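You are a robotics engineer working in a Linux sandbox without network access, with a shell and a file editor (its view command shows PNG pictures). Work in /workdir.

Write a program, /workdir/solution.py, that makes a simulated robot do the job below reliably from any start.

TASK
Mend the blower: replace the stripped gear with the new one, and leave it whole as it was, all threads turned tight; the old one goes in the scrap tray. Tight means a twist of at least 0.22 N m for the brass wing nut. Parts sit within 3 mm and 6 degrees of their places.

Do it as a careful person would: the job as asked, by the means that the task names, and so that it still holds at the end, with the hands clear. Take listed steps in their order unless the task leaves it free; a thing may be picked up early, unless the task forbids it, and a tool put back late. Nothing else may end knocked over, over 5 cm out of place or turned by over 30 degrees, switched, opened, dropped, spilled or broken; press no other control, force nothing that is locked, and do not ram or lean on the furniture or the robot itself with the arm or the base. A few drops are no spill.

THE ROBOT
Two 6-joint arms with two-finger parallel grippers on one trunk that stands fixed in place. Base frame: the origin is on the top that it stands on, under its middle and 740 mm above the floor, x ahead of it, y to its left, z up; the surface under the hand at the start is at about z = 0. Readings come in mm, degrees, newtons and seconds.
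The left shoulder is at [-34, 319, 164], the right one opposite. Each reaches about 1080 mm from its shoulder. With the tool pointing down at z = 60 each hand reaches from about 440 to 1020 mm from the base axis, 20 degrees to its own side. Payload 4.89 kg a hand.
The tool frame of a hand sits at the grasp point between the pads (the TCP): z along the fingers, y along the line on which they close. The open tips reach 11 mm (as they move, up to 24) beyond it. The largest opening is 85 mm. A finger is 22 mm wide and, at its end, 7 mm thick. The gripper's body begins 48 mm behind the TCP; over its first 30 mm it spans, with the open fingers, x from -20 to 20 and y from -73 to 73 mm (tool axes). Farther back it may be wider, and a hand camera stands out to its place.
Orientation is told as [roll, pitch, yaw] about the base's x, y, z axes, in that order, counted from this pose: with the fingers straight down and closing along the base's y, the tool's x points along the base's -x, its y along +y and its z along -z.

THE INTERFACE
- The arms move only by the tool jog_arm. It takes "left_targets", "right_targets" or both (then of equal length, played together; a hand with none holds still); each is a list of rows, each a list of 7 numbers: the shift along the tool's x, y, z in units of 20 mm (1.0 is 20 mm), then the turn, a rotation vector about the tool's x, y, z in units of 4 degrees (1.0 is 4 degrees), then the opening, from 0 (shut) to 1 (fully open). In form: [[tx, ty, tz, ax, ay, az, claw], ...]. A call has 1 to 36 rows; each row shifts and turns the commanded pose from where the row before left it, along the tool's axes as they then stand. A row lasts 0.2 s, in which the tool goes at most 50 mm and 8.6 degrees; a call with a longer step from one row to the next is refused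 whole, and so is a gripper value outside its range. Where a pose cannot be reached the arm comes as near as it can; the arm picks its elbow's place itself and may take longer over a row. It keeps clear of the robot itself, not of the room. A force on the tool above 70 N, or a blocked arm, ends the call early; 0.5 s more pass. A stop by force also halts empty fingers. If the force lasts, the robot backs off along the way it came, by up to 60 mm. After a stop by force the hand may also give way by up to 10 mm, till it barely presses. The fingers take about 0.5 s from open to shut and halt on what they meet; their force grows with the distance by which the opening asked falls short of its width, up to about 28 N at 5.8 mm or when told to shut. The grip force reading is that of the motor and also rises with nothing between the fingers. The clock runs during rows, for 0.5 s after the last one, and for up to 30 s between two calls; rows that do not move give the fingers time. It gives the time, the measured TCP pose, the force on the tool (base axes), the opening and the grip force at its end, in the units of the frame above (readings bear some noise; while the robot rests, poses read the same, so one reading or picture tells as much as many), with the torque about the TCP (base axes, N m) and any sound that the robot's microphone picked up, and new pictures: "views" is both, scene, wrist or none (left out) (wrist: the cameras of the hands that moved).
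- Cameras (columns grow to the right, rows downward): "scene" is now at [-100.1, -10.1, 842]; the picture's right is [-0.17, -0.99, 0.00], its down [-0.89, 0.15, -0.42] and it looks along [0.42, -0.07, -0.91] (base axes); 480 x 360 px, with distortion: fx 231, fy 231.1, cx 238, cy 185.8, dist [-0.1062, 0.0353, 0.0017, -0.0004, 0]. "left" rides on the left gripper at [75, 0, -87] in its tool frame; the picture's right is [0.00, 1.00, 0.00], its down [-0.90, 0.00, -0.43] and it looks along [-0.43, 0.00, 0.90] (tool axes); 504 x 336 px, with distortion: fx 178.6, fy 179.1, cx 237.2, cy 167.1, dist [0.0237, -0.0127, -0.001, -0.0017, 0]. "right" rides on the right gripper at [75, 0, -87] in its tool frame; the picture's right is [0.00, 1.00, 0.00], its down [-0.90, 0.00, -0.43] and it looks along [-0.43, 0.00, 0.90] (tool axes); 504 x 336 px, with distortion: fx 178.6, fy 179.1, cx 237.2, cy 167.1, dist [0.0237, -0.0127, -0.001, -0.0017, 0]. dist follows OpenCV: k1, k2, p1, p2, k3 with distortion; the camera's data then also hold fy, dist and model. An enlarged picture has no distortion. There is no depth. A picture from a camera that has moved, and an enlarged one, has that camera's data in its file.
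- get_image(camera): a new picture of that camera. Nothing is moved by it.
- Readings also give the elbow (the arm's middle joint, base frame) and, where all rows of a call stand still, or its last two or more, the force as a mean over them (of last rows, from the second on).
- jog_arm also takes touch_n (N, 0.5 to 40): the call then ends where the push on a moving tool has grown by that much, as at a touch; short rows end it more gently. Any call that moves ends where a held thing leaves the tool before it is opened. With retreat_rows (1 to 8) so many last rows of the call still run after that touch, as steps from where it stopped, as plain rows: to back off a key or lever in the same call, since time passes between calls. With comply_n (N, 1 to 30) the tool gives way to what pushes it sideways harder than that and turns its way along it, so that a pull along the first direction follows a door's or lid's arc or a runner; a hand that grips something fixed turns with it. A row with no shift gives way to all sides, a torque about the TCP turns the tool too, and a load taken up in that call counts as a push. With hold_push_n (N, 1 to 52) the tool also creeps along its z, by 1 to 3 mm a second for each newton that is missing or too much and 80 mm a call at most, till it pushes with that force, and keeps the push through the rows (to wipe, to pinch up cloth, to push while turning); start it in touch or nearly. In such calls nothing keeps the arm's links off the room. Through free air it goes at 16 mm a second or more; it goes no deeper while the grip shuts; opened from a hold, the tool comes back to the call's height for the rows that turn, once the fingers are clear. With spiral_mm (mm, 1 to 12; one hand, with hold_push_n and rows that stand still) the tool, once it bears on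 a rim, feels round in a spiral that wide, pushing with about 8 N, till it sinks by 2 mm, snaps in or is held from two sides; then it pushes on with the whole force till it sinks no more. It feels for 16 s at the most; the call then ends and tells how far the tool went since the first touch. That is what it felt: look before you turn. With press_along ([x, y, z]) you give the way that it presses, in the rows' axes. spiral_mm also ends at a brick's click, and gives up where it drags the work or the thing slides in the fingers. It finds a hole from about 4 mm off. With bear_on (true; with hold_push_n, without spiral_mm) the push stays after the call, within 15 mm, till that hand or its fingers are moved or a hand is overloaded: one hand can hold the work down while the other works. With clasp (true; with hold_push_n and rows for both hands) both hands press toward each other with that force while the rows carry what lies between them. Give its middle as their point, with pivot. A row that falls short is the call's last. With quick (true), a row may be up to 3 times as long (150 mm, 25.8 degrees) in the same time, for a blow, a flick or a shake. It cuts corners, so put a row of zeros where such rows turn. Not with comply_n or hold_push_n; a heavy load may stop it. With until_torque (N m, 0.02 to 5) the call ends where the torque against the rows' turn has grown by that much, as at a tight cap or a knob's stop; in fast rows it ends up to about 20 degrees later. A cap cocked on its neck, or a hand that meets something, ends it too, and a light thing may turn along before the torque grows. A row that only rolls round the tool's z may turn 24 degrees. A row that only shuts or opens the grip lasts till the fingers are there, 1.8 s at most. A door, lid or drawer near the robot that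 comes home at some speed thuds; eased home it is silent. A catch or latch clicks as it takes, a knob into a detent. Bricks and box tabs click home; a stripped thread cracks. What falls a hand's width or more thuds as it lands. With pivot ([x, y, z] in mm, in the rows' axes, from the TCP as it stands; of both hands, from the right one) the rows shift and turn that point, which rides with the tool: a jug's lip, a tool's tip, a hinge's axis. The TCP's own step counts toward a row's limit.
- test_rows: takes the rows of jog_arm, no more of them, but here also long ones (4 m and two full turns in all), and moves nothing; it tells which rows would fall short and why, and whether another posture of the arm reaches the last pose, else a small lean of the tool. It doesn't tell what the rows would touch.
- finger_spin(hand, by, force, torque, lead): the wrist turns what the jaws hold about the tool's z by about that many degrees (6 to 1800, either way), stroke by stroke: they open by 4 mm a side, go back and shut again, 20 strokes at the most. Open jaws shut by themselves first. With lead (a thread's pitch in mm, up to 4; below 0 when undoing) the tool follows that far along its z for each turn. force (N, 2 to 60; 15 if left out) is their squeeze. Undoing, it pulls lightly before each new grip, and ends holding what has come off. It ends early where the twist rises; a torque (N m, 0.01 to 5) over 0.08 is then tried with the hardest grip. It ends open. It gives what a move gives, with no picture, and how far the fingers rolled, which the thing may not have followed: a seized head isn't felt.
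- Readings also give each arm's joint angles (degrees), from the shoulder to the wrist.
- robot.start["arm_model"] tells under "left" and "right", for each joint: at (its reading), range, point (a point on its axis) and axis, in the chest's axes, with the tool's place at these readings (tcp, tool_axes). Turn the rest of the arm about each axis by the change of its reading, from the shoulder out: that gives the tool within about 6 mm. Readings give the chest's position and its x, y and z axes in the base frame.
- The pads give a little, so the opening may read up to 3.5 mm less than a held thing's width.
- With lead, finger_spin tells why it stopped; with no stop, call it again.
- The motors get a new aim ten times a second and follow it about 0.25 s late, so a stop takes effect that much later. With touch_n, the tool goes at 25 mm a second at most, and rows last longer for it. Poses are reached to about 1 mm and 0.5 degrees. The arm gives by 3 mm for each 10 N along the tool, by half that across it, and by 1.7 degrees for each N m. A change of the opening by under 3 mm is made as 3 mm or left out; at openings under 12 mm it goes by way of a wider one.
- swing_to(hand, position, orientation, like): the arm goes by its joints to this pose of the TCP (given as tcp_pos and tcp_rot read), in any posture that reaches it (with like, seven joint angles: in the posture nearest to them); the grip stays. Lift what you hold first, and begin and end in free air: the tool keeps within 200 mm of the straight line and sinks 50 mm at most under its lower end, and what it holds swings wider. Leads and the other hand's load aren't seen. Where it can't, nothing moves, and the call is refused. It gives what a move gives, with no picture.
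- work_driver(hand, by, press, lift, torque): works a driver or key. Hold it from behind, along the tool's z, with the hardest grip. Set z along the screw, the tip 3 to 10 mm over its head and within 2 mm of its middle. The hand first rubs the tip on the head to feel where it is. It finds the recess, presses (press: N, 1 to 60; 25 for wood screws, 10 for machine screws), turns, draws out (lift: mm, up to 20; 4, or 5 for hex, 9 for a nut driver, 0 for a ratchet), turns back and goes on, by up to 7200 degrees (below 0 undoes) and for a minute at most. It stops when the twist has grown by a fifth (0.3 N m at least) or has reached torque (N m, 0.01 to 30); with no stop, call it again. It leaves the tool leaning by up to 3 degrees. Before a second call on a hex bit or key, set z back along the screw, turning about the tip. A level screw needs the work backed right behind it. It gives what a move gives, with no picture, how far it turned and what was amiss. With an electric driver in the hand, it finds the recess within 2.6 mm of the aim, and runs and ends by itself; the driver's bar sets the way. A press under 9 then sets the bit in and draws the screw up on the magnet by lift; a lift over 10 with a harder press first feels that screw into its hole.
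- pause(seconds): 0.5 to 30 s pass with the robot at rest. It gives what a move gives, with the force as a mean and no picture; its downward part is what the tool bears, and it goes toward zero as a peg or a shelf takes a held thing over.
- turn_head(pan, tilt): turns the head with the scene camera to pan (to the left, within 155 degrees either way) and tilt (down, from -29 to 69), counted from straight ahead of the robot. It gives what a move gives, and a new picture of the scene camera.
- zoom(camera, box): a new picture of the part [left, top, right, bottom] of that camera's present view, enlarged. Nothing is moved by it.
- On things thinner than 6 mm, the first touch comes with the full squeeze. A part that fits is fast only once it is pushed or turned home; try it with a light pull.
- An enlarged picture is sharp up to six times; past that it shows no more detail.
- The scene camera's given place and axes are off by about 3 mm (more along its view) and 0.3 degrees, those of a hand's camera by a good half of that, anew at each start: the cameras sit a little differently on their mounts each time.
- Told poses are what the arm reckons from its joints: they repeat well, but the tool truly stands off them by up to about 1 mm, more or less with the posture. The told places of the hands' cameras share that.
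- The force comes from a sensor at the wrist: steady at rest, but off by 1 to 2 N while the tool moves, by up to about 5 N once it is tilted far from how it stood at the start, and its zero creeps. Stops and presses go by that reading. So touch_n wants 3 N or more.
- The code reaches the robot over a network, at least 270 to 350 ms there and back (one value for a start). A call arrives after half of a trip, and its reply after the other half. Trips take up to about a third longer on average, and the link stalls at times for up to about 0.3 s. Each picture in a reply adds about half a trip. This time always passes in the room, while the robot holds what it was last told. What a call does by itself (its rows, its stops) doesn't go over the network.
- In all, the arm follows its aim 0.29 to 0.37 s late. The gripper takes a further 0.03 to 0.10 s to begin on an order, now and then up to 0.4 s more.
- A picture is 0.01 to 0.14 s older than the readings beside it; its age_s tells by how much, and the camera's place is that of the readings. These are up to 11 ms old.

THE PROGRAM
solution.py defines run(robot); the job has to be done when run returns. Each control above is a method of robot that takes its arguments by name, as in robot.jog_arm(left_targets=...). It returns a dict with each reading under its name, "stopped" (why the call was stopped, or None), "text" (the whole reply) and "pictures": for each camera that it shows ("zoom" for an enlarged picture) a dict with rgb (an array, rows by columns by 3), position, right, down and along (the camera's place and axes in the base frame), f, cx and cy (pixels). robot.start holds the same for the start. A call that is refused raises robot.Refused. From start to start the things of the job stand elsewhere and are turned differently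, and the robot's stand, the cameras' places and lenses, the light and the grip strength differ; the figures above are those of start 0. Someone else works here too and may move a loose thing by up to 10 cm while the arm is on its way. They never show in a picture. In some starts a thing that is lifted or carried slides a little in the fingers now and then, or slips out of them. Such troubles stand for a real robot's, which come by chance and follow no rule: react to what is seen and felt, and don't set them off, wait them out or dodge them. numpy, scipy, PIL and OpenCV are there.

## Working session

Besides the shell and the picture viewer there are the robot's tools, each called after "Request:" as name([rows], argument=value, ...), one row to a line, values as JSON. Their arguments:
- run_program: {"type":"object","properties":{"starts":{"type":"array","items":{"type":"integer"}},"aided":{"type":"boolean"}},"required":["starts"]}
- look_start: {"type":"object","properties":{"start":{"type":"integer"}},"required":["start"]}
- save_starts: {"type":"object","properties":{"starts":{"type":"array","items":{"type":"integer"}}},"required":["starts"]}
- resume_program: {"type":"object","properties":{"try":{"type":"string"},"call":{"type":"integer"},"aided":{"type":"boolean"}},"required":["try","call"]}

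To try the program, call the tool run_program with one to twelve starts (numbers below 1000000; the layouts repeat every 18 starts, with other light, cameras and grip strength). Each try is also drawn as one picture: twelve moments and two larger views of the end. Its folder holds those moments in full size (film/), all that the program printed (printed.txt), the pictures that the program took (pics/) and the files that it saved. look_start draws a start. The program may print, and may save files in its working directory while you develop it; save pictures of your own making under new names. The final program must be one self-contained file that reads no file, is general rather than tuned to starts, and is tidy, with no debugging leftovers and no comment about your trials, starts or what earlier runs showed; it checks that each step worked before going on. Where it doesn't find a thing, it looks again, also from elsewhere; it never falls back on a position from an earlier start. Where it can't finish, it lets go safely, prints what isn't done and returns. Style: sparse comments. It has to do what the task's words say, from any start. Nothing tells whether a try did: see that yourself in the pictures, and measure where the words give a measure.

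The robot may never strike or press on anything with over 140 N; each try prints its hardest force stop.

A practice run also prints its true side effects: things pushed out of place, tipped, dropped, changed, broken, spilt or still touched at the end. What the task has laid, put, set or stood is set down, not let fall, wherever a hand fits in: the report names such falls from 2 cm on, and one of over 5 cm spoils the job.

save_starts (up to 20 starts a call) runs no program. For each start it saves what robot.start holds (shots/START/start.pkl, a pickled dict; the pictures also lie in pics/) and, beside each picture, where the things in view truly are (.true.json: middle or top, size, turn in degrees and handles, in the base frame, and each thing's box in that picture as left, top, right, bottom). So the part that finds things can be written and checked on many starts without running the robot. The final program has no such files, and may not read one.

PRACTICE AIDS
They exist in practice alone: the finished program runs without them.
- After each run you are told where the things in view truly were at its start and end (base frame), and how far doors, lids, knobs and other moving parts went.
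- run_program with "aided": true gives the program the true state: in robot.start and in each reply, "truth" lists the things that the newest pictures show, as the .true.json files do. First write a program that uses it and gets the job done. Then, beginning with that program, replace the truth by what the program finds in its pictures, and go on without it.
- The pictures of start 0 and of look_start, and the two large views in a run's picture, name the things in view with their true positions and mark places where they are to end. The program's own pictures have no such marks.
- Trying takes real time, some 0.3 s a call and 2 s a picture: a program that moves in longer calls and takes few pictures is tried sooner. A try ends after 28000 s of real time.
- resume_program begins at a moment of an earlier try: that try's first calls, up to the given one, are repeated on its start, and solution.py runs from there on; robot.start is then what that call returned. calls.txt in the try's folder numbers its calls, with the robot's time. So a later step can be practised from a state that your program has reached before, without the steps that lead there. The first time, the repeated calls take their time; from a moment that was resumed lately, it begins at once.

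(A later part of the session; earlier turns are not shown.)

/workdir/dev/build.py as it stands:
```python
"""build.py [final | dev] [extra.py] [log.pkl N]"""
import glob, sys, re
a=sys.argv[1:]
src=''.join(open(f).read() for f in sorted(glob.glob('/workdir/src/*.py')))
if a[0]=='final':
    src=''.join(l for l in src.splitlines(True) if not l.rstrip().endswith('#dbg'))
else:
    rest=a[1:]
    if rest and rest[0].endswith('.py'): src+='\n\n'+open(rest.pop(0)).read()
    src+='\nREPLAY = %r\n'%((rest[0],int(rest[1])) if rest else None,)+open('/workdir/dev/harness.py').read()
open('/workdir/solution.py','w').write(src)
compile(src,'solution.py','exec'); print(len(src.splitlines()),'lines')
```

Request:
run_program(starts=[260,261,307,270,271,272,273,274,275,276,277,278])

```text
start 260: the program ran to its end; ended at 756 s after 302 calls; force stops 0; side effects: none; picture: runs/031_start260/film.png
truly, at the start (base frame, mm): blower housing middle [350.0, 173.0, 58.0], turned -110.0 degrees; new gear middle [360.0, -306.0, 13.0], turned -92.0 degrees; crank wheel middle [317.0, 104.0, 97.0], turned -110.0 degrees; gear cover middle [330.0, 140.0, 92.0], turned -110.0 degrees; hand crank middle [303.0, 64.0, 153.0], turned -110.0 degrees; brass wing nut middle [337.0, 158.0, 113.0], turned -110.0 degrees; scrap tray top [277.0, 470.0, 4.0], turned -90.0 degrees; leaflet middle [632.0, -206.0, 133.0], turned -90.0 degrees; scrap tray middle [277.0, 470.0, 12.0], turned -90.0 degrees
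truly, at the end (base frame, mm): blower housing middle [350.0, 173.0, 58.0], turned -110.0 degrees; crank wheel middle [317.0, 104.0, 97.0], turned -111.0 degrees; gear cover middle [330.0, 140.0, 92.0], turned -111.0 degrees; hand crank middle [302.0, 64.0, 153.0], turned -111.0 degrees; brass wing nut middle [337.0, 158.0, 112.0], turned -142.0 degrees; stripped gear middle [277.0, 457.0, 17.0], turned -70.0 degrees; scrap tray top [277.0, 470.0, 4.0], turned -90.0 degrees
[300 749s] The blower is mended.
[302 756s] real 1362 cpu 38

start 261: the program ran to its end; ended at 772 s after 344 calls; force stops 0; side effects: none; picture: runs/031_start261/film.png
truly, at the start (base frame, mm): blower housing middle [320.0, -241.0, 58.0], turned -135.0 degrees; new gear middle [202.0, -371.0, 13.0], turned -96.0 degrees; crank wheel middle [262.0, -290.0, 97.0], turned -135.0 degrees; gear cover middle [289.0, -263.0, 92.0], turned -135.0 degrees; hand crank middle [232.0, -321.0, 153.0], turned -135.0 degrees; brass wing nut middle [303.0, -249.0, 113.0], turned -135.0 degrees; scrap tray top [277.0, 270.0, 4.0], turned -90.0 degrees
truly, at the end (base frame, mm): blower housing middle [320.0, -241.0, 58.0], turned -135.0 degrees; crank wheel middle [262.0, -290.0, 97.0], turned -135.0 degrees; gear cover middle [288.0, -264.0, 92.0], turned -135.0 degrees; hand crank middle [231.0, -321.0, 153.0], turned -135.0 degrees; brass wing nut middle [302.0, -249.0, 112.0], turned -168.0 degrees; stripped gear middle [276.0, 247.0, 17.0], turned -131.0 degrees; scrap tray top [277.0, 270.0, 4.0], turned -90.0 degrees
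[133 305s] Trouble: the stripped gear does not come off.
[231 514s] Trouble: the wing nut is not where it was.
[342 766s] The blower is mended.
[344 772s] real 1322 cpu 55

start 307: the program ran to its end; ended at 813 s after 298 calls; force stops 0; side effects: none; picture: runs/031_start307/film.png
truly, at the start (base frame, mm): blower housing middle [307.0, -86.0, 58.0], turned -46.0 degrees; new gear middle [419.0, -315.0, 13.0], turned -43.0 degrees; crank wheel middle [355.0, -145.0, 97.0], turned -46.0 degrees; gear cover middle [329.0, -118.0, 92.0], turned -46.0 degrees; hand crank middle [385.0, -176.0, 153.0], turned -46.0 degrees; brass wing nut middle [315.0, -103.0, 113.0], turned -46.0 degrees; scrap tray top [108.0, 77.0, 4.0], turned -48.0 degrees; leaflet middle [581.0, -25.0, 133.0], turned -41.0 degrees
truly, at the end (base frame, mm): blower housing middle [307.0, -86.0, 58.0], turned -46.0 degrees; fan pinion middle [289.0, -76.0, 67.0], turned -46.0 degrees; new gear middle [315.0, -103.0, 67.0], turned -26.0 degrees; crank wheel middle [356.0, -144.0, 97.0], turned -46.0 degrees; gear cover middle [395.0, 184.0, 12.0], turned -162.0 degrees; hand crank middle [501.0, -221.0, 28.0], turned 60.0 degrees; brass wing nut middle [309.0, -308.0, 11.0], turned 29.0 degrees; stripped gear middle [93.0, 95.0, 17.0], turned -108.0 degrees; scrap tray top [108.0, 77.0, 4.0], turned -48.0 degrees
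[108 259s] Trouble: the cover has slipped out.
[201 497s] Trouble: the cover has slipped out.
[212 520s] Trouble: the cover lies where the fingers cannot take it.
[224 562s] Trouble: the cover lies where the fingers cannot take it.
[236 600s] Trouble: the cover lies where the fingers cannot take it.
[248 641s] Trouble: the cover lies where the fingers cannot take it.
[260 680s] Trouble: the cover lies where the fingers cannot take it.
[272 719s] Trouble: the cover lies where the fingers cannot take it.
[284 755s] Trouble: the cover lies where the fingers cannot take it.
[296 792s] Trouble: the cover lies where the fingers cannot take it.
[296 792s] Giving up, as the cover lies where the fingers cannot take it. Not done: put on the cover, tighten the wing nut, put on the crank.
[298 813s] real 1217 cpu 211

start 270: the program ran to its end; ended at 883 s after 370 calls; force stops 0; side effects: none; picture: runs/031_start270/film.png
truly, at the start (base frame, mm): blower housing middle [225.0, -198.0, 58.0], turned -84.0 degrees; new gear middle [290.0, -424.0, 13.0], turned -108.0 degrees; crank wheel middle [226.0, -274.0, 97.0], turned -84.0 degrees; gear cover middle [222.0, -237.0, 92.0], turned -84.0 degrees; hand crank middle [230.0, -317.0, 153.0], turned -84.0 degrees; brass wing nut middle [221.0, -217.0, 113.0], turned -84.0 degrees; scrap tray top [327.0, 320.0, 4.0], turned -90.0 degrees; leaflet middle [598.0, -369.0, 133.0], turned -86.0 degrees
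truly, at the end (base frame, mm): blower housing middle [225.0, -198.0, 58.0], turned -84.0 degrees; crank wheel middle [226.0, -274.0, 97.0], turned -85.0 degrees; gear cover middle [222.0, -236.0, 92.0], turned -84.0 degrees; hand crank middle [231.0, -316.0, 153.0], turned -85.0 degrees; brass wing nut middle [221.0, -217.0, 112.0], turned 60.0 degrees; stripped gear middle [327.0, 298.0, 17.0], turned -30.0 degrees; scrap tray top [327.0, 320.0, 4.0], turned -90.0 degrees
[37 67s] Trouble: the crank has slipped out.
[312 729s] Trouble: the crank has slipped out.
[368 876s] The blower is mended.
[370 883s] real 1366 cpu 91

start 271: the program ran to its end; ended at 680 s after 292 calls; force stops 0; side effects: none; picture: runs/031_start271/film.png
truly, at the start (base frame, mm): blower housing middle [307.0, -86.0, 58.0], turned -46.0 degrees; new gear middle [419.0, -315.0, 13.0], turned -43.0 degrees; crank wheel middle [355.0, -145.0, 97.0], turned -46.0 degrees; gear cover middle [329.0, -118.0, 92.0], turned -46.0 degrees; hand crank middle [385.0, -176.0, 153.0], turned -46.0 degrees; brass wing nut middle [315.0, -103.0, 113.0], turned -46.0 degrees; scrap tray top [108.0, 77.0, 4.0], turned -48.0 degrees; leaflet middle [581.0, -25.0, 133.0], turned -41.0 degrees
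truly, at the end (base frame, mm): blower housing middle [307.0, -86.0, 58.0], turned -46.0 degrees; new gear middle [315.0, -103.0, 67.0], turned -25.0 degrees; crank wheel middle [355.0, -145.0, 97.0], turned -46.0 degrees; gear cover middle [329.0, -118.0, 92.0], turned -46.0 degrees; hand crank middle [385.0, -176.0, 153.0], turned -46.0 degrees; brass wing nut middle [315.0, -103.0, 112.0], turned 100.0 degrees; stripped gear middle [121.0, 61.0, 17.0], turned -149.0 degrees; scrap tray top [108.0, 77.0, 4.0], turned -48.0 degrees
[290 674s] The blower is mended.
[292 680s] real 1184 cpu 29

start 272: the program ran to its end; ended at 798 s after 350 calls; force stops 0; side effects: none; picture: runs/031_start272/film.png
truly, at the start (base frame, mm): blower housing middle [378.0, 157.0, 58.0], turned -143.0 degrees; new gear middle [259.0, -270.0, 13.0], turned -100.0 degrees; crank wheel middle [313.0, 117.0, 97.0], turned -143.0 degrees; gear cover middle [343.0, 140.0, 92.0], turned -143.0 degrees; hand crank middle [278.0, 92.0, 153.0], turned -143.0 degrees; brass wing nut middle [359.0, 152.0, 113.0], turned -143.0 degrees; scrap tray top [327.0, 420.0, 4.0], turned -90.0 degrees; scrap tray middle [327.0, 420.0, 12.0], turned -90.0 degrees
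truly, at the end (base frame, mm): blower housing middle [377.0, 157.0, 58.0], turned -143.0 degrees; crank wheel middle [313.0, 117.0, 97.0], turned -145.0 degrees; gear cover middle [343.0, 140.0, 92.0], turned -143.0 degrees; hand crank middle [278.0, 93.0, 153.0], turned -145.0 degrees; brass wing nut middle [359.0, 152.0, 112.0], turned -173.0 degrees; stripped gear middle [326.0, 397.0, 17.0], turned -110.0 degrees; scrap tray top [327.0, 420.0, 4.0], turned -90.0 degrees
[32 58s] Trouble: the crank has slipped out.
[104 266s] Trouble: the wing nut does not come off.
[186 442s] Trouble: the new gear is not where it was.
[348 792s] The blower is mended.
[350 798s] real 1286 cpu 63

start 273: the program ran to its end; ended at 711 s after 309 calls; force stops 0; side effects: none; picture: runs/031_start273/film.png
truly, at the start (base frame, mm): blower housing middle [179.0, 20.0, 58.0], turned -87.0 degrees; gear cover middle [175.0, -18.0, 92.0], turned -87.0 degrees; hand crank middle [179.0, -99.0, 153.0], turned -87.0 degrees; brass wing nut middle [174.0, 2.0, 113.0], turned -87.0 degrees; scrap tray top [227.0, 320.0, 4.0], turned -90.0 degrees; leaflet middle [437.0, -381.0, 133.0], turned -93.0 degrees
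truly, at the end (base frame, mm): blower housing middle [179.0, 20.0, 58.0], turned -87.0 degrees; crank wheel middle [177.0, -56.0, 97.0], turned -87.0 degrees; gear cover middle [175.0, -19.0, 92.0], turned -87.0 degrees; hand crank middle [180.0, -99.0, 153.0], turned -87.0 degrees; brass wing nut middle [174.0, 2.0, 112.0], turned -119.0 degrees; stripped gear middle [228.0, 297.0, 17.0], turned -110.0 degrees; scrap tray top [227.0, 320.0, 4.0], turned -90.0 degrees
[307 705s] The blower is mended.
[309 710s] real 1224 cpu 32

start 274: the program ran to its end; ended at 701 s after 306 calls; force stops 0; side effects: none; picture: runs/031_start274/film.png
truly, at the start (base frame, mm): blower housing middle [328.0, 147.0, 58.0], turned -144.0 degrees; new gear middle [214.0, -368.0, 13.0], turned -89.0 degrees; crank wheel middle [263.0, 108.0, 97.0], turned -144.0 degrees; gear cover middle [293.0, 130.0, 92.0], turned -144.0 degrees; hand crank middle [228.0, 83.0, 153.0], turned -144.0 degrees; brass wing nut middle [310.0, 142.0, 113.0], turned -144.0 degrees; scrap tray top [327.0, 420.0, 4.0], turned -90.0 degrees; leaflet middle [645.0, -163.0, 133.0], turned -94.0 degrees; scrap tray middle [327.0, 420.0, 12.0], turned -90.0 degrees
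truly, at the end (base frame, mm): blower housing middle [328.0, 147.0, 58.0], turned -144.0 degrees; crank wheel middle [263.0, 108.0, 97.0], turned -144.0 degrees; gear cover middle [293.0, 130.0, 92.0], turned -144.0 degrees; hand crank middle [228.0, 82.0, 153.0], turned -144.0 degrees; brass wing nut middle [309.0, 142.0, 112.0], turned -2.0 degrees; stripped gear middle [328.0, 397.0, 17.0], turned -110.0 degrees; scrap tray top [327.0, 420.0, 4.0], turned -90.0 degrees
[304 695s] The blower is mended.
[306 701s] real 1229 cpu 41

start 275: the program ran to its end; ended at 683 s after 291 calls; force stops 0; side effects: none; picture: runs/031_start275/film.png
truly, at the start (base frame, mm): blower housing middle [207.0, 125.0, 58.0], turned -67.0 degrees; new gear middle [272.0, -359.0, 13.0], turned -93.0 degrees; gear cover middle [216.0, 87.0, 92.0], turned -67.0 degrees; hand crank middle [248.0, 13.0, 153.0], turned -67.0 degrees; brass wing nut middle [208.0, 105.0, 113.0], turned -67.0 degrees; scrap tray top [277.0, 370.0, 4.0], turned -90.0 degrees; leaflet middle [575.0, -353.0, 133.0], turned -94.0 degrees; scrap tray middle [277.0, 370.0, 12.0], turned -90.0 degrees
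truly, at the end (base frame, mm): blower housing middle [207.0, 125.0, 58.0], turned -67.0 degrees; crank wheel middle [231.0, 52.0, 97.0], turned -67.0 degrees; gear cover middle [216.0, 86.0, 92.0], turned -67.0 degrees; hand crank middle [248.0, 13.0, 153.0], turned -67.0 degrees; brass wing nut middle [208.0, 105.0, 112.0], turned -103.0 degrees; stripped gear middle [278.0, 393.0, 17.0], turned -110.0 degrees; scrap tray top [277.0, 370.0, 4.0], turned -90.0 degrees
[289 677s] The blower is mended.
[291 683s] real 1185 cpu 29

start 276: the program ran to its end; ended at 689 s after 309 calls; force stops 0; side effects: none; picture: runs/031_start276/film.png
truly, at the start (base frame, mm): blower housing middle [483.0, 159.0, 58.0], turned -150.0 degrees; new gear middle [166.0, -286.0, 13.0], turned -100.0 degrees; crank wheel middle [414.0, 127.0, 97.0], turned -150.0 degrees; gear cover middle [447.0, 145.0, 92.0], turned -150.0 degrees; hand crank middle [377.0, 106.0, 153.0], turned -150.0 degrees; brass wing nut middle [464.0, 155.0, 113.0], turned -150.0 degrees; scrap tray top [327.0, 420.0, 4.0], turned -90.0 degrees; leaflet middle [630.0, -259.0, 133.0], turned -92.0 degrees; scrap tray middle [327.0, 420.0, 12.0], turned -90.0 degrees
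truly, at the end (base frame, mm): blower housing middle [483.0, 158.0, 58.0], turned -151.0 degrees; crank wheel middle [414.0, 127.0, 97.0], turned -150.0 degrees; gear cover middle [446.0, 146.0, 92.0], turned -150.0 degrees; hand crank middle [376.0, 106.0, 153.0], turned -150.0 degrees; brass wing nut middle [464.0, 155.0, 112.0], turned 178.0 degrees; stripped gear middle [327.0, 399.0, 17.0], turned -110.0 degrees; scrap tray top [327.0, 420.0, 4.0], turned -90.0 degrees
[307 684s] The blower is mended.
[309 689s] real 1193 cpu 38

start 277: the program ran to its end; ended at 742 s after 318 calls; force stops 0; side effects: none; picture: runs/031_start277/film.png
truly, at the start (base frame, mm): blower housing middle [197.0, -184.0, 58.0], turned -77.0 degrees; new gear middle [265.0, -528.0, 13.0], turned -92.0 degrees; crank wheel middle [207.0, -259.0, 97.0], turned -77.0 degrees; gear cover middle [199.0, -222.0, 92.0], turned -77.0 degrees; hand crank middle [217.0, -301.0, 153.0], turned -77.0 degrees; brass wing nut middle [194.0, -203.0, 113.0], turned -77.0 degrees; scrap tray top [177.0, 270.0, 4.0], turned -90.0 degrees; leaflet middle [500.0, -444.0, 133.0], turned -98.0 degrees
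truly, at the end (base frame, mm): blower housing middle [197.0, -184.0, 58.0], turned -77.0 degrees; new gear middle [194.0, -203.0, 67.0], turned -57.0 degrees; crank wheel middle [207.0, -259.0, 97.0], turned -77.0 degrees; gear cover middle [198.0, -223.0, 92.0], turned -77.0 degrees; hand crank middle [216.0, -301.0, 153.0], turned -77.0 degrees; brass wing nut middle [194.0, -203.0, 112.0], turned 71.0 degrees; stripped gear middle [177.0, 269.0, 17.0], turned -110.0 degrees; scrap tray top [177.0, 270.0, 4.0], turned -90.0 degrees
[316 735s] The blower is mended.
[318 742s] real 1250 cpu 32

start 278: the program ran to its end; ended at 720 s after 306 calls; force stops 0; side effects: none; picture: runs/031_start278/film.png
truly, at the start (base frame, mm): blower housing middle [350.0, 173.0, 58.0], turned -110.0 degrees; new gear middle [360.0, -306.0, 13.0], turned -92.0 degrees; crank wheel middle [317.0, 104.0, 97.0], turned -110.0 degrees; gear cover middle [330.0, 140.0, 92.0], turned -110.0 degrees; hand crank middle [303.0, 64.0, 153.0], turned -110.0 degrees; brass wing nut middle [337.0, 158.0, 113.0], turned -110.0 degrees; scrap tray top [277.0, 470.0, 4.0], turned -90.0 degrees; leaflet middle [632.0, -206.0, 133.0], turned -90.0 degrees
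truly, at the end (base frame, mm): blower housing middle [350.0, 173.0, 58.0], turned -110.0 degrees; crank wheel middle [318.0, 104.0, 97.0], turned -110.0 degrees; gear cover middle [331.0, 139.0, 92.0], turned -110.0 degrees; hand crank middle [303.0, 64.0, 153.0], turned -110.0 degrees; brass wing nut middle [337.0, 158.0, 112.0], turned -148.0 degrees; stripped gear middle [278.0, 448.0, 17.0], turned -110.0 degrees; scrap tray top [277.0, 470.0, 4.0], turned -90.0 degrees
[141 345s] Trouble: the new gear is not where it was.
[304 714s] The blower is mended.
[306 720s] real 1248 cpu 35
```

```bash
cd /workdir; python dev/build.py final; sed -n '/\[18[0-9] /,$p' runs/031_start307/dbg.txt | cut -c1-200 | head -90; ls runs/031_start307 runs/031_start307/film; ls runs/031_start307/pics | tail -60 | tr '\n' ' '
```

```text
2059 lines
[182 461s]   lowered new gear 0.86 [ 0.7 -0.7 -1.3] [ 0.1  -0.04  0.05] [-0.15 -0.04 -0.87  0.02 -0.34  0.01]
[185 464s]   sight blower [-0.25  0.2   0.02  0.02  0.    0.1 ] 0.47
[186 464s]   on blower new gear [ 0.08 -0.    0.03  0.   -0.24 60.17] 0.48
[186 464s] choose cover blower ('left', 0, 8, 56)
[187 464s]   go left [333. 241. 117.] [  10.  266.  193.   -1.   -8. -171.] 4 330
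[189 474s]   sight cover [ 0.   -0.07  0.   -0.04  0.   -0.08] 0.77
[192 481s]   sight cover [-0.11  0.16  0.03 -0.01 -0.01  0.02] 0.71
[197 489s]   gripped cover 26.0 [-0.5 -0.5  1. ] [ 0.01 -0.17 -0.04] [-0.48 -0.16 -0.39 -0.19 -0.19  0.27]
[199 491s]   held cover [ 0.02  0.62  0.35  0.18  0.08 -0.13] 0.82 0 0 0 26.0
[200 491s]   go left [ 259. -225.  199.] [ 61. 693. 275.   2.   8.  15.] 4 430
[201 497s] Trouble: the cover has slipped out.
[203 498s]   go left [289. 269. 290.] [  4. 239. 368.  -0.   0.  -0.] 6 560
[207 508s]   go left [329. 291. 194.] [ -1. 266. 272.  -0.   0. -80.] 2 290
[210 514s]   go left [329. 291. 194.] [ -1. 266. 272.  -0.   0.  80.] 2 194
[212 520s]     ranks 0.53/0/0.5 0.51/1/1.1 0.51/1/1.1 0.51/1/1.1 0.51/1/1.1 0.51/1/1.1 0.51/1/1.1 0.38/1/1.2 0.38/1/1.2 0.51/1/1.1 0.38/1/1.2 0.38/1/1.2
[212 520s] inspect cover [393. 183.   0.] 16 -> [396. 184.  11.] tilt 0 0.4
[212 520s] file cover seated False stands False free False [-140.  276.  -81.    0.   -0. -116.]
[212 520s] Trouble: the cover lies where the fingers cannot take it.
[215 545s]   go left [396. 184. 290.] [ 16. 388. 368.  -0.   0.  -0.] 6 290
[219 551s]   go left [380. 235. 194.] [  9. 344. 272.  -0.   0. -80.] 2 290
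[222 556s]   go left [330. 185. 194.] [ 19. 331. 272.  -0.   0.  80.] 2 194
[224 562s]     ranks 0.59/0/0.5 0.54/1/1.1 0.54/1/1.1 0.54/1/1.1 0.54/1/1.1 0.54/1/1.1 0.44/2/1.1 0.44/2/1.1 0.54/1/1.1 0.44/2/1.1 0.54/1/1.1 0.44/2/1.1
[224 562s] inspect cover [384. 183.   0.] 15 -> [396. 184.  11.] tilt 0 0.47
[224 562s] file cover seated False stands False free False [-141.  276.  -81.    0.   -0. -116.]
[224 562s] Trouble: the cover lies where the fingers cannot take it.
[227 584s]   go left [396. 184. 290.] [ 16. 387. 368.  -0.   0.  -0.] 6 290
[231 588s]   go left [394. 233. 194.] [  9. 358. 272.  -0.   0. -80.] 2 290
[234 593s]   go left [344. 183. 194.] [ 19. 344. 272.  -0.   0.  80.] 6 194
[236 600s]     ranks 0.57/0/0.5 0.51/1/1.0 0.51/1/1.0 0.51/1/1.0 0.51/1/1.0 0.51/1/1.0 0.51/1/1.0 0.51/1/1.0 0.40/1/1.0 0.40/1/1.0 0.40/1/1.0 0.40/1/1.0
[236 600s] inspect cover [394. 183.   0.] 17 -> [396. 184.  10.] tilt 0 0.46
[236 600s] file cover seated False stands False free False [-141.  276.  -82.    0.   -0. -116.]
[236 600s] Trouble: the cover lies where the fingers cannot take it.
[239 624s]   go left [396. 184. 290.] [ 16. 387. 368.  -0.   0.  -0.] 6 290
[243 628s]   go left [394. 233. 194.] [  9. 358. 272.  -0.   0. -80.] 2 290
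[246 634s]   go left [344. 183. 194.] [ 19. 344. 272.  -0.   0.  80.] 6 195
[248 641s]     ranks 0.57/0/0.5 0.52/1/1.0 0.52/1/1.0 0.52/1/1.0 0.52/1/1.0 0.52/1/1.0 0.52/1/1.0 0.52/1/1.0 0.40/2/1.1 0.40/2/1.1 0.40/2/1.1 0.40/2/1.1
[248 641s] inspect cover [394. 183.   0.] 17 -> [395. 184.  11.] tilt 0 0.45
[248 641s] file cover seated False stands False free False [-141.  276.  -81.    0.   -0. -116.]
[248 641s] Trouble: the cover lies where the fingers cannot take it.
[251 665s]   go left [395. 184. 290.] [ 16. 387. 368.  -0.   0.  -0.] 6 290
[255 669s]   go left [379. 233. 194.] [  9. 344. 272.  -0.   0. -80.] 2 290
[258 674s]   go left [329. 183. 194.] [ 19. 332. 272.  -0.   0.  80.] 2 194
[260 680s]     ranks 0.57/0/0.5 0.53/1/1.1 0.53/1/1.1 0.53/1/1.1 0.53/1/1.1 0.53/1/1.1 0.53/1/1.1 0.43/2/1.2 0.43/2/1.2 0.53/1/1.1 0.43/2/1.2 0.43/2/1.2
[260 680s] inspect cover [384. 181.   0.] 14 -> [395. 184.  11.] tilt 0 0.45
[260 680s] file cover seated False stands False free False [-141.  276.  -81.    0.   -0. -115.]
[260 680s] Trouble: the cover lies where the fingers cannot take it.
[263 703s]   go left [395. 184. 290.] [ 16. 387. 368.  -0.   0.  -0.] 6 290
[267 708s]   go left [379. 236. 194.] [  9. 343. 272.  -0.   0. -80.] 2 290
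[270 713s]   go left [329. 186. 194.] [ 19. 331. 272.  -0.   0.  80.] 2 194
[272 719s]     ranks 0.59/0/0.5 0.55/1/1.0 0.55/1/1.0 0.55/1/1.0 0.55/1/1.0 0.55/1/1.0 0.43/2/1.1 0.43/2/1.1 0.55/1/1.0 0.55/1/1.0 0.43/2/1.1 0.43/2/1.1
[272 719s] inspect cover [384. 184.   0.] 16 -> [395. 184.  11.] tilt 0 0.46
[272 719s] file cover seated False stands False free False [-141.  276.  -81.    0.   -0. -116.]
[272 719s] Trouble: the cover lies where the fingers cannot take it.
[275 739s]   go left [395. 184. 290.] [ 16. 387. 368.  -0.   0.  -0.] 6 290
[279 744s]   go left [380. 234. 194.] [  9. 344. 272.  -0.   0. -80.] 2 290
[282 749s]   go left [330. 184. 194.] [ 19. 332. 272.  -0.   0.  80.] 2 194
[284 755s]     ranks 0.60/0/0.5 0.55/1/1.1 0.55/1/1.1 0.55/1/1.1 0.55/1/1.1 0.55/1/1.1 0.43/2/1.2 0.55/1/1.1 0.43/2/1.2 0.55/1/1.1 0.43/2/1.2 0.43/2/1.2
[284 755s] inspect cover [384. 182.   0.] 15 -> [395. 184.  11.] tilt 0 0.47
[284 755s] file cover seated False stands False free False [-141.  276.  -81.    0.   -0. -116.]
[284 755s] Trouble: the cover lies where the fingers cannot take it.
[287 776s]   go left [395. 184. 290.] [ 16. 387. 368.  -0.   0.  -0.] 6 290
[291 780s]   go left [379. 235. 194.] [  9. 343. 272.  -0.   0. -80.] 2 290
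[294 786s]   go left [329. 185. 194.] [ 19. 331. 272.  -0.   0.  80.] 2 194
[296 792s]     ranks 0.59/0/0.5 0.54/1/1.0 0.54/1/1.0 0.54/1/1.0 0.53/1/1.0 0.54/1/1.0 0.54/1/1.0 0.43/2/1.1 0.43/2/1.1 0.54/1/1.0 0.43/2/1.1 0.43/2/1.1
[296 792s] inspect cover [384. 183.   0.] 15 -> [395. 184.  11.] tilt 0 0.47
[296 792s] file cover seated False stands False free False [-141.  276.  -81.    0.   -0. -116.]
[296 792s] Trouble: the cover lies where the fingers cannot take it.
[296 792s] Giving up, as the cover lies where the fingers cannot take it. Not done: put on the cover, tighten the wing nut, put on the crank.
[297 792s]   go left [ 36. 254. 685.] [ 45. 100. 763.  -0.   0.  -0.] 2 685
[298 813s] real 1217 cpu 211
runs/031_start307:
calls.txt
dbg.txt
film
film.png
log.pkl
pics
printed.txt
solution.py

runs/031_start307/film:
00_0s.png
01_26s.png
02_46s.png
03_82s.png
04_136s.png
05_174s.png
06_249s.png
07_313s.png
08_443s.png
09_621s.png
10_700s.png
11_813s.png
247_zoom.json 247_zoom.png 251_zoom.json 251_zoom.png 257_left.json 257_left.png 258_zoom.json 258_zoom.png 261_zoom.json 261_zoom.png 264_zoom.json 264_zoom.png 270_left.json 270_left.png 271_zoom.json 271_zoom.png 274_zoom.json 274_zoom.png 277_zoom.json 277_zoom.png 283_left.json 283_left.png 284_zoom.json 284_zoom.png 287_zoom.json 287_zoom.png 290_zoom.json 290_zoom.png 296_left.json 296_left.png 297_zoom.json 297_zoom.png 300_zoom.json 300_zoom.png 303_zoom.json 303_zoom.png 309_left.json 309_left.png 310_zoom.json 310_zoom.png 313_zoom.json 313_zoom.png 316_zoom.json 316_zoom.png 322_left.json 322_left.png 323_zoom.json 323_zoom.png 326_zoom.json 326_zoom.png 329_zoom.json 329_zoom.png 335_left.json 335_left.png 336_zoom.json 336_zoom.png 339_zoom.json 339_zoom.png 342_zoom.json 342_zoom.png 
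```

View /workdir/runs/031_start307/film.png

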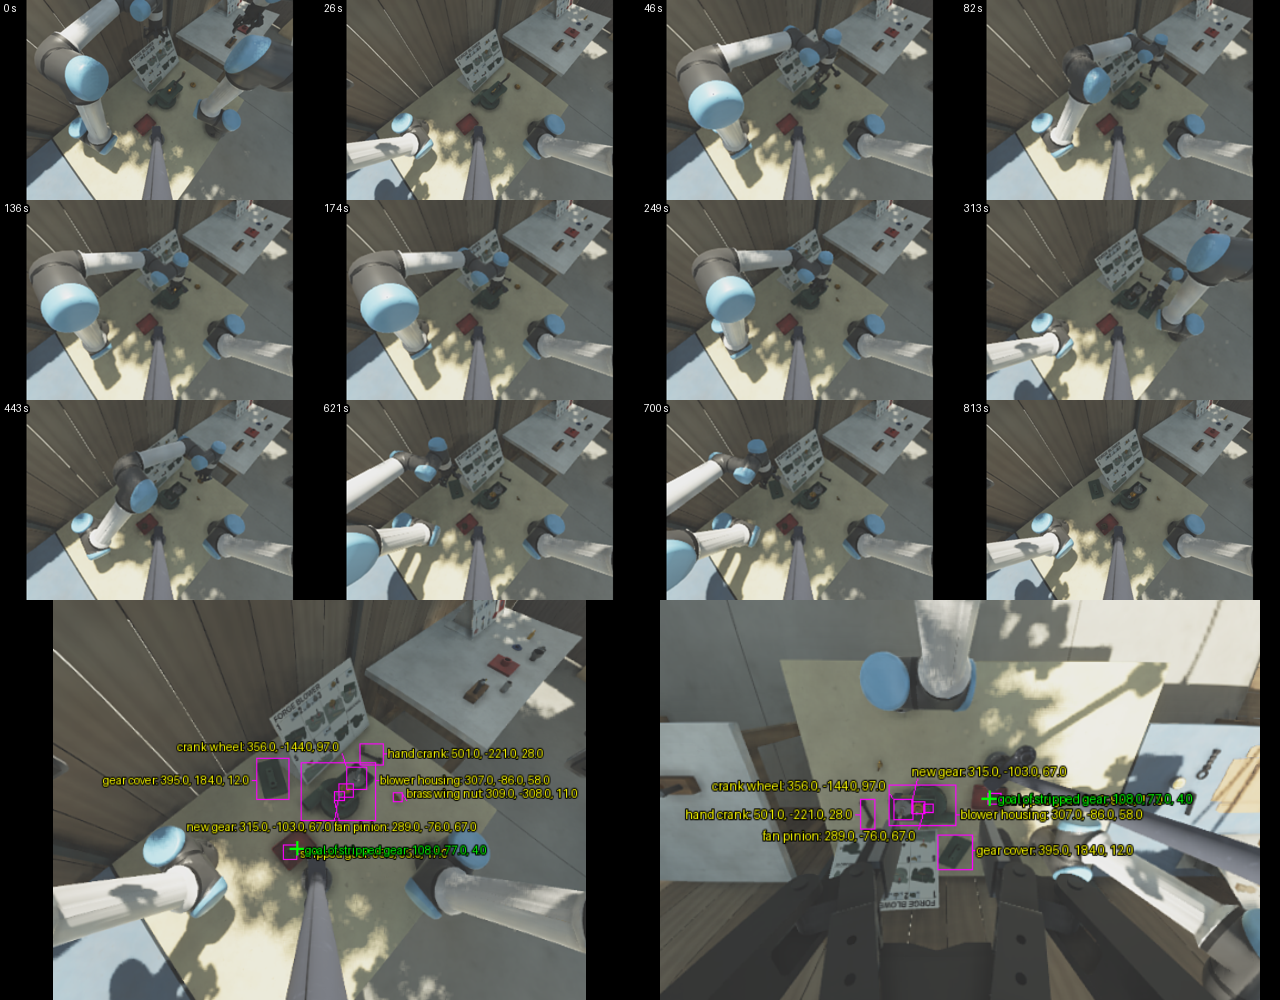

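```bash
cd /workdir; cat dev/state.py; cat src/g_space.py; cat src/c_parts.py
```

```text
"""state(run, n): replay a run with its own solution.py until call n+1 would be made; gives (namespace, job)."""
import os, io, contextlib, numpy as np
class Halt(BaseException): pass
def state(d, n, hook=None):
    os.makedirs('/tmp/h',exist_ok=True); cwd=os.getcwd(); os.chdir('/tmp/h')
    src=open(f'/workdir/runs/{d}/solution.py').read()
    G={}; exec(src,G); G['REPLAY']=(f'/workdir/runs/{d}/log.pkl',n)
    box={}
    init=G['Job'].__init__
    def init2(self,r): init(self,r); box['job']=self
    G['Job'].__init__=init2
    if hook: hook(G,box)
    class R:
        class Refused(Exception): pass
        start=None
        def __getattr__(s,k): raise Halt()
    G['_pk']=type('P',(),dict(load=staticmethod(__import__('pickle').load),dump=staticmethod(lambda *a:None)))
    try:
        with contextlib.redirect_stdout(io.StringIO()): G['run'](R())
    except Halt: pass
    os.chdir(cwd)
    return G, box['job']


# ---------------------------------------------------------------- keeping clear

class Space:
    """Finds poses and ways that keep an arm clear of the robot and of the things on the table."""

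    def __init__(self, arms, things):
        self.arms, self.things, self.table = arms, things, None
        self.parked = {}

    def other(self, arm):
        return self.arms[arm is self.arms[0]]

    def note_parked(self, arm):
        self.parked[arm] = np.vstack([arm.links(arm.polar(arm.at)), arm.foot, carried(arm.at, HAND),
                                      carried(arm.at, finger_balls(85))])

    def rooms(self, arm, polar, gap, load, skipped=None, touched=()):
        """What is left of the margins: five on the robot, one for each thing, and the table's last."""
        rooms = np.full(len(self.things) + 6, 1000.0)
        links, T = arm.links(polar), arm.pose(polar)
        hand, fingers, load = (carried(T, balls) for balls in (HAND, finger_balls(gap), load))
        body, own = np.vstack([links, hand, fingers, load]), np.vstack([links[:10], arm.foot])
        floor = min((balls[:, 2] - balls[:, 3]).min() for balls in (links, hand))
        rooms[:5] = (10 * arm.slack(polar),
                     min(room_between(hand, own) - 32, room_between(links[-7:], arm.foot) - 32, floor - 5),
                     room_between(np.vstack([fingers, load]), own) - 20,
                     room_between(body, MAST) - 15, room_between(body, self.parked[self.other(arm)]) - 25)
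        for k, thing in enumerate(self.things, 5):
            if thing.pose is None or thing is skipped:
                continue
            distances = thing.distances(body)
            rooms[k] = distances[:len(links)].min() - 15
            if thing not in touched:
                rooms[k] = min(rooms[k], distances.min() - 5)
            elif distances[len(links):][:len(hand)].min() < 0:
                rooms[k] = -1
        if self.table:
            rooms[-1] = self.table.room(np.vstack([links[-5:], hand, fingers, load]))
        return rooms

    def swings(self, arm, swing, skipped):
        """Whether the shoulder, which lies low, can get round to that swing."""
        balls = arm.sweep(arm.swing, swing)
        gaps = [thing.distances(balls) for thing in self.things if thing.pose is not None and thing is not skipped]
        return all(gap.min() >= min(15, gap[0] - 1) for gap in gaps)

    def strain(self, arm, T, gap, load=NO_LOAD, skipped=None, touched=()):
        """How ill the pose suits the arm; infinite where it can't be taken."""
        polar = arm.polar(T)
        if arm.slack(polar) < 0 or not self.swings(arm, polar[0], skipped):
            return np.inf
        rooms = self.rooms(arm, polar, gap, load, skipped, touched)
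        if rooms[:-1].min() < 0:
            return np.inf
        stretched = arm.slack(polar + [0, 25, 0, 0, 0, 0]) < 0
        return np.clip(30 - rooms, 0, 60).sum() / 2 + 40 * stretched + (polar[5] / 45) ** 2

    def vantage(self, arm, point, height, roll=0.0):
        """A pose at that height from which the hand's camera sees the point, or None."""
        best, found = np.inf, None
        for spot in sorted(grid(point, 200, 50), key=lambda s: norm(s - point[:2])):
            polar = arm.polar(frame(*spot, height) @ FLIP)
            for turned in (0, 30, -30, 60, -60):
                cost = norm(spot - point[:2]) / 2 + abs(turned) / 2
                if cost < best:
                    T = arm.pose([*polar[:5], roll + turned])
                    cost += self.strain(arm, T, arm.gap if arm.held else 85, arm.load, arm.held)
                    cost += 3 * max(0, -self.table.room(carried(T, HAND))) if self.table else 0
                    if cost < best and self.passable(arm, arm.at, T, arm.state):
                        best, found = cost, T
        return found

    @staticmethod
    def ways(arm, start, goal):
        def lifted(polar, z, out=None):
            polar = np.array([polar[0], out or polar[1], max(polar[2], z + TOOL - arm.base[2]), *polar[3:]])
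            while arm.slack(polar) < 0 and polar[1] > 400:
                polar[1] -= 20
            return polar

        yield [start, goal]
        for z in (130, 180, 240, 330, 430):
            yield [start, lifted(start, z), lifted(goal, z), goal]
        for z, out in [*itertools.product((130, 240, 330, 430), (420, 600, 320)), (560, 250), (685, 100)]:
            rise = min(z, 330)
            yield [start, lifted(start, rise), lifted(start, z, out), lifted(goal, z, out), lifted(goal, rise), goal]
        for z, (first, last) in itertools.product((180, 240, 330, 430), ((0, 0.7), (0.3, 1), (0.3, 0.7))):
            yield [start, *(lifted(start + (goal - start) * share, z) for share in (first, last)), goal]

    def routes(self, arm, start, goal, state):
        """Ways between polar places that keep clear, those with ample room first."""
        first, last = self.rooms(arm, start, *state), self.rooms(arm, goal, *state)
        least = np.minimum(0, np.minimum(first, last) - 1)
        ample = np.r_[[4] * 5, [22] * len(self.things), 0]
        narrow = []
        for way in self.ways(arm, start, goal) if last[0] >= 0 else ():
            places, run = [start], [0.0]
            for a, b in zip(way, way[1:]):
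                length = norm((b - a) * [np.radians(max(a[1], b[1]) + 100), 1, 1, 3, 3, 1.5])
                count = int(np.ceil(length / 20))
                places += [a + (b - a) * (k + 1) / count for k in range(count)]
                run += [run[-1] + length * (k + 1) / count for k in range(count)]
            lack = 0.0
            for place, gone in zip(places, run):
                rooms = self.rooms(arm, place, *state)
                if np.any(rooms[:-1] < least[:-1]):
                    break
                wanted = np.minimum(ample, np.minimum(first + 0.3 * gone, last + 0.3 * (run[-1] - gone)))
                lack = max(lack, (wanted - rooms)[:-1].max(), (wanted[-1] - rooms[-1] - 20) / 4)
            else:
                if lack < 3:
                    yield way
                else:
                    narrow.append((lack + run[-1] / 300, way))
        yield from (way for _, way in sorted(narrow, key=lambda item: item[0]))

    def passable(self, arm, start, goal, state):
        return next(self.routes(arm, arm.polar(start), arm.polar(goal), state), None) is not None

    def go(self, arm, goal, pace=30.0):
        """Move to the pose along a clear way; tells whether there is one."""
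        for way in itertools.islice(self.routes(arm, arm.polar(arm.at), arm.polar(goal), arm.state), 6):
            if arm.can(way):
                print('  go', arm.name, np.round(goal[:3, 3]), np.round(way[-1]), len(way), round(max(w[2] for w in way) - 78))  #dbg
                arm.follow(way, pace)
                return True
            print('  refused way', [np.round(w) for w in way])  #dbg
        return False

    def park(self, arm):
        start = arm.polar(arm.at)
        for swing in (arm.PARK[0], (arm.PARK[0] + start[0]) / 2, start[0]):
            goal = np.r_[swing, arm.PARK[1:]]
            if norm(goal - start) < 12 or self.go(arm, arm.pose(goal), pace=45):
                return self.note_parked(arm)
        raise Stuck(f'no clear way to park the {arm.name} arm')

    def free_spots(self, arm, part, shared):
        """Places on the table to lay the part's middle, the roomiest first. Shared ones suit both arms."""
        cells = CELLS[::5, ::5].reshape(-1, 2)
        points = np.c_[cells, np.full(len(cells), 10.0), np.zeros(len(cells))]
        free = [thing.distances(points) for thing in self.things if thing.pose is not None and thing is not part]
        free = np.min([*free, self.table.bare[cell_of(cells)] - 15], axis=0) - part.radius
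        score = np.minimum(free, 75) - 0.04 * np.linalg.norm(cells - arm.at[:2, 3], axis=1)
        for one in self.arms:
            away = np.linalg.norm(cells - one.base[:2], axis=1)
            score -= np.maximum(0, np.maximum(480 - away, away - 780)) * (0.6 if one is arm or shared else 0.05)
            score -= 0.4 * np.maximum(0, 330 - away)
        score -= 0.5 * np.maximum(0, 220 - cells[:, 0])
        score[free < min(10, 70 - part.radius)] = -np.inf
        while score.max() > -np.inf:
            spot = cells[score.argmax()]
            yield spot
            score[np.linalg.norm(cells - spot, axis=1) < 50] = -np.inf


# ---------------------------------------------------------------- the things of the job
# The blower's frame stands on the table under the stud, with x toward the crank's shaft.

SHAFT, PINION, NUT_DOWN, GEARING = 57.5, -37.5, 102.0, 28 / 18


def toothed(count, disc, tip, z0, z1, half):
    shape = Shape().round(disc, z0, disc, z1, foot=False, sides=False)
    side = np.array([[disc - 0.3, half], [tip - 2.2, 0.85 * half], [tip, 0.45]])
    plan = np.vstack([side * [1, -1], side[::-1]])
    tooth = Shape().solid(np.c_[plan, np.full(6, z0)], np.c_[plan, np.full(6, z1 - 1.2)], foot=False)
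    for k in range(count):
        shape.add(tooth, frame(yaw=360 / count * k))
    return shape


def gear_shape():
    shape = toothed(18, 19.65, 24.73, 1, 12, 1.7).round(12.03, 12, 12.03, 25).line(ring(5.1, 25))
    return shape.line(ring(5.1, 1), -UP).line(ring(19.65, 1), -UP)


def cover_shape():
    shape = Shape().box(-66, 106, -48, 48, 0, 4, 9, foot=False).box(-16.9, 72.6, -12.9, 12.9, 4, 20, 6.7)
    return shape.line(ring(4.6, 20)).line(ring(7.5, 20, SHAFT))


def nut_shape():
    x, z = np.array([[7, 2.5], [17.2, 6.2], [19.95, 12.7], [19.95, 21.2], [13.9, 21.2], [7, 13.6]]).T
    wing = Shape().solid(np.c_[x, np.full(6, -2.3), z], np.c_[x, np.full(6, 2.3), z])
    hub = Shape().round(9.7, 0, 7.57, 12.4).line(ring(4.2, 12.4)).line(ring(4.2, 0), -UP)
    return hub.add(wing).add(wing, frame(yaw=180))


def crank_shape():
    shape = Shape().box(-9.9, 9.9, -9.9, 9.9, 0, 17.65, 3.9).line(outline(-5.1, 5.1, -5.1, 5.1, 17.65))
    return shape.box(9, 91.3, -6.8, 6.8, 7.4, 13.1).barrel([(9.3, 15), (11, 36), (10.9, 53), (8.1, 62)], 83.4)


def walls(x0, x1, y0, y1, z0, z1, thick):
    shape = Shape().box(x0, x0 + thick, y0 + 4, y1 - 4, z0, z1).box(x1 - thick, x1, y0 + 4, y1 - 4, z0, z1)
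    return shape.box(x0 + 4, x1 - 4, y0, y0 + thick, z0, z1).box(x0 + 4, x1 - 4, y1 - thick, y1, z0, z1)


def tray_shape():
    shape = Shape().add(walls(-63.5, 63.5, -48.5, 48.5, 0, 22.5, 3).box(-62, 62, -47, 47, 0, 3), drawn=False)
    return shape.line(outline(-65, 65, -50, 50, 23.2, 8)).line(outline(-64, 64, -49, 49, 1, 8))


def leaflet_shape():
    face = np.array([[0, -210, 1], [0, 210, 1], [134, 210, 265], [134, -210, 265]])
    stand = Shape().solid(outline(1, 195, -209, 209, 0), outline(135, 140, -209, 209, 264))
    return Shape().line(face, normal=(-0.89, 0, 0.45)).add(stand, drawn=False)


def housing_shape(covered):
    shape = Shape().box(SHAFT - 4.46, SHAFT + 4.46, -4.46, 4.46, 124.6, 139.5, foot=None, top=False)
    shape.line(outline(SHAFT - 3.15, SHAFT + 3.15, -3.15, 3.15, 140.7)).round(6.9, 75, 6.9, 124.6, SHAFT, foot=None)
    shape.round(4, 53, 4, 114.5, foot=None, top=False).line(ring(3.15, 116))
    if not covered:
        shape.add(walls(-65, 105, -47, 47, 52, 80, 3), drawn=False)
        shape.line(outline(-66.3, 106, -47.6, 47.6, 81.5, 9)).line(outline(-61.5, 101.5, -43.1, 43.1, 81.5, 5))
        shape.round(12.2, 66, 12.2, 75.2, SHAFT).line(ring(32.15, 66, SHAFT, n=36))
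        shape.round(9.05, 66, 9.05, 79, PINION).line(ring(4.4, 79, PINION)).line(ring(12.15, 66, PINION))
    return shape


def fan_shape():
    mouth = ring(23, 0)[:, [2, 0, 1]] + [-143, 64.4, 23.3]
    shape = Shape().round(71, 0, 71, 45, -33.6, -3.3, foot=False, top=False, sides=False)
    return shape.solid(mouth, mouth + [103, 0, 0], top=None)


def fingertip(gap):
    """How far the tips reach beyond the TCP."""
    return 11 + 57.15 * (np.sqrt(1 - ((gap / 2 - 5.2) / 57.15) ** 2) - 0.757)


def gripper_shape(gap):
    """What the gripper hides from its camera, in the tool's frame."""
    y, tip = gap / 2, fingertip(gap)
    finger = Shape().box(-11, 11, y, y + 7, tip - 38, tip)
    finger.solid(outline(-8, 8, y + 5, y + 14, tip - 15), outline(-14, 14, y + 2, y + 24, tip - 44))
    finger.solid(outline(-14, 14, y + 2, y + 30, tip - 42), outline(-20, 20, 5, 73, -70))
    return Shape().box(-38, 38, -42, 42, -140, -62).add(finger).add(finger, frame(yaw=180))


class Thing:
    """Something that stands on the table; boxes (x0, x1, y0, y1, z0, z1) enclose it."""

    def __init__(self, name, shape, boxes, colour=None, period=360):
        self.name, self.shape, self.colour, self.period = name, shape, colour, period
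        self.boxes = np.array(boxes, float)
        self.corners = np.array([c for box in self.boxes for c in itertools.product(box[:2], box[2:4], box[4:])])
        self.middle = (self.corners.min(0) + self.corners.max(0)) / 2
        self.radius = np.linalg.norm((self.corners - self.middle)[:, :2], axis=1).max()
        self.rest = np.eye(4)
        self.pose, self.lost, self.astray = None, False, False

    def distances(self, balls):
        local = apply(inv(self.pose), balls[:, :3])[:, None]
        outside = np.maximum(self.boxes[:, 0::2] - local, local - self.boxes[:, 1::2])
        return np.linalg.norm(np.maximum(outside, 0), axis=2).min(1) - balls[:, 3]

    def alike(self, pose):
        return [pose @ frame(yaw=yaw) for yaw in range(0, 360, self.period)]


class Part(Thing):
    """A part of the blower.

    seat, draw: where it is set on, and how far it slides on. grip, width, opening, turns: how it is held when upright.
    sites: where it may be pinched when astray; the first is the middle of its colour, give or take spread.
    rolls: the other ways in which it can lie on the table. tumbles: how it may lie on other things.
    clarity: the evidence that a good picture of it gives.
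    """

    def __init__(self, *thing, seat, draw, grip, width, opening, turns, balls, sites, rolls, tumbles, clarity,
                 spread=14, rest=np.eye(4)):
        super().__init__(*thing)
        self.seat, self.draw, self.clarity, self.rest = seat, draw, clarity, rest
        self.grip, self.width, self.opening, self.turns, self.balls = grip, width, opening, turns, balls
        self.sites, self.tumbles, self.spread, self.fell = np.array(sites, float), tumbles, spread, None
        rolled = [frame(roll=roll) for roll in rolls]
        self.lies = [rest, *(raised(T, -apply(T, self.shape.corners)[:, 2].min()) for T in rolled)]

    def fills(self, gap):
        """Whether the fingers' gap tells of a proper grip; the pads give a little."""
        return -3.8 < gap - self.width < 2.5

    def grasp(self, turn, lean=0.0):
        """The tool's pose in the part's frame."""
        tips = raised(frame(*self.grip, yaw=turn, pitch=lean), 11 * abs(np.sin(np.radians(lean))))
        return tips @ FLIP @ frame(z=-fingertip(self.width))


class Blower(Thing):
    """The housing, with the parts that are on it now and their poses in its frame."""

    def __init__(self, parts):
        super().__init__('blower', None, [[-105, 38, -75, 90, 0, 46], [-143, -40, 41, 88, 0, 47], [-4, 4, -4, 4, 0, 116],
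                                          [-66, 106, -48, 48, 0, 83], [50, 65, -7, 7, 0, 141]], 'green')
        self.parts, self.rough = parts, None
        self.update()

    def update(self):
        covered = any(part.name == 'cover' for part in self.parts)
        self.shape, self.rough = housing_shape(covered), fan_shape().add(housing_shape(covered))
        for part, local in self.parts.items():
            if not (covered and 'gear' in part.name):
                # The crank may stand turned, so it doesn't serve to measure the housing.
                self.shape.add(part.shape, local, drawn=part.name != 'crank')
                self.rough.add(part.shape, local)
            if self.pose is not None:
                part.pose = self.pose @ local
        inside = Shape().box(-64, 104, -46, 46, 40, 82 if covered else 53, 8)
        self.rough.add(inside.round(35, 53, 35, 65.5, SHAFT).round(15, 53, 15, 65.5, PINION), drawn=False)


def chain(a, b, radius, n):
    """Balls (x, y, z, r) in a row, standing for something long."""
    return np.c_[np.linspace(a, b, n), np.full(n, float(radius))]


def make_leaflet():
    return Thing('leaflet', leaflet_shape(), [[z / 2, 195, -210, 210, 0, z + 22] for z in range(0, 265, 22)])


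def make_tray():
    sides = [[-65, -61, -50, 50, 0, 24], [61, 65, -50, 50, 0, 24], [-65, 65, -50, -46, 0, 24], [-65, 65, 46, 50, 0, 24]]
    return Thing('scrap tray', tray_shape(), [[-65, 65, -50, 50, 0, 3], *sides], 'red', 180)


def make_gear(name, colour, clarity):
    return Part(name, gear_shape(), [[-23, 23, -23, 23, 0, 25]], colour, 20, seat=frame(z=54), draw=62,
                grip=(0, 0, 14), width=24, opening=42, turns=range(0, 360, 20),
                balls=np.c_[ring(14, 12, n=6), np.full(6, 12)],
                sites=[(0, 0, 7), (0, 0, 18)], rolls=(90, 132, 180), tumbles=attitudes(13, 20, 180), clarity=clarity)


def make_cover():
    return Part('cover', cover_shape(), [[-66, 106, -48, 48, 0, 4], [-17, 73, -13, 13, 4, 20]], 'green', 360,
                seat=frame(z=82), draw=59, grip=(45, 0, 6.5), width=26, opening=47, turns=(0, 180),
                balls=np.vstack([chain([-52, y, 8], [92, y, 8], 18, 6) for y in (-32, 32)]),
                sites=[(22, 0, 12), (5, 0, 12), (42, 0, 12)], rolls=(), tumbles=attitudes(9, 360, 45), clarity=0.65,
                spread=50)


def make_nut():
    return Part('wing nut', nut_shape(), [[-21, 21, -9, 9, 0, 21]], 'gold', 180, seat=frame(z=110), draw=6,
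                grip=(0, 0, 4.5), width=41.6, opening=52, turns=(90, 270), balls=chain([-12, 0, 11], [12, 0, 11], 11, 2),
                sites=[(0, 0, 8), (0, 0, 16)], rolls=(-105, 180), tumbles=attitudes(22, 180, 180), clarity=0.65)


def make_crank():
    return Part('crank', crank_shape(), [[-10, 92, -10, 10, 0, 18], [72, 95, -12, 12, 0, 62]], 'brown', 360,
                seat=frame(SHAFT, 0, 124.7), draw=16, grip=(0, 0, 2.5), width=19.9, opening=44, turns=(0, 180),
                balls=np.vstack([chain([0, 0, 11], [84, 0, 11], 12, 6), chain([84, 0, 30], [84, 0, 52], 13, 2)]),
                sites=[(83.4, 0, 38), (45, 0, 11), (0, 0, 9)], rolls=(90, -90), tumbles=attitudes(15, 360, 180),
                clarity=0.65, rest=frame(z=0.8, pitch=5.3))
```

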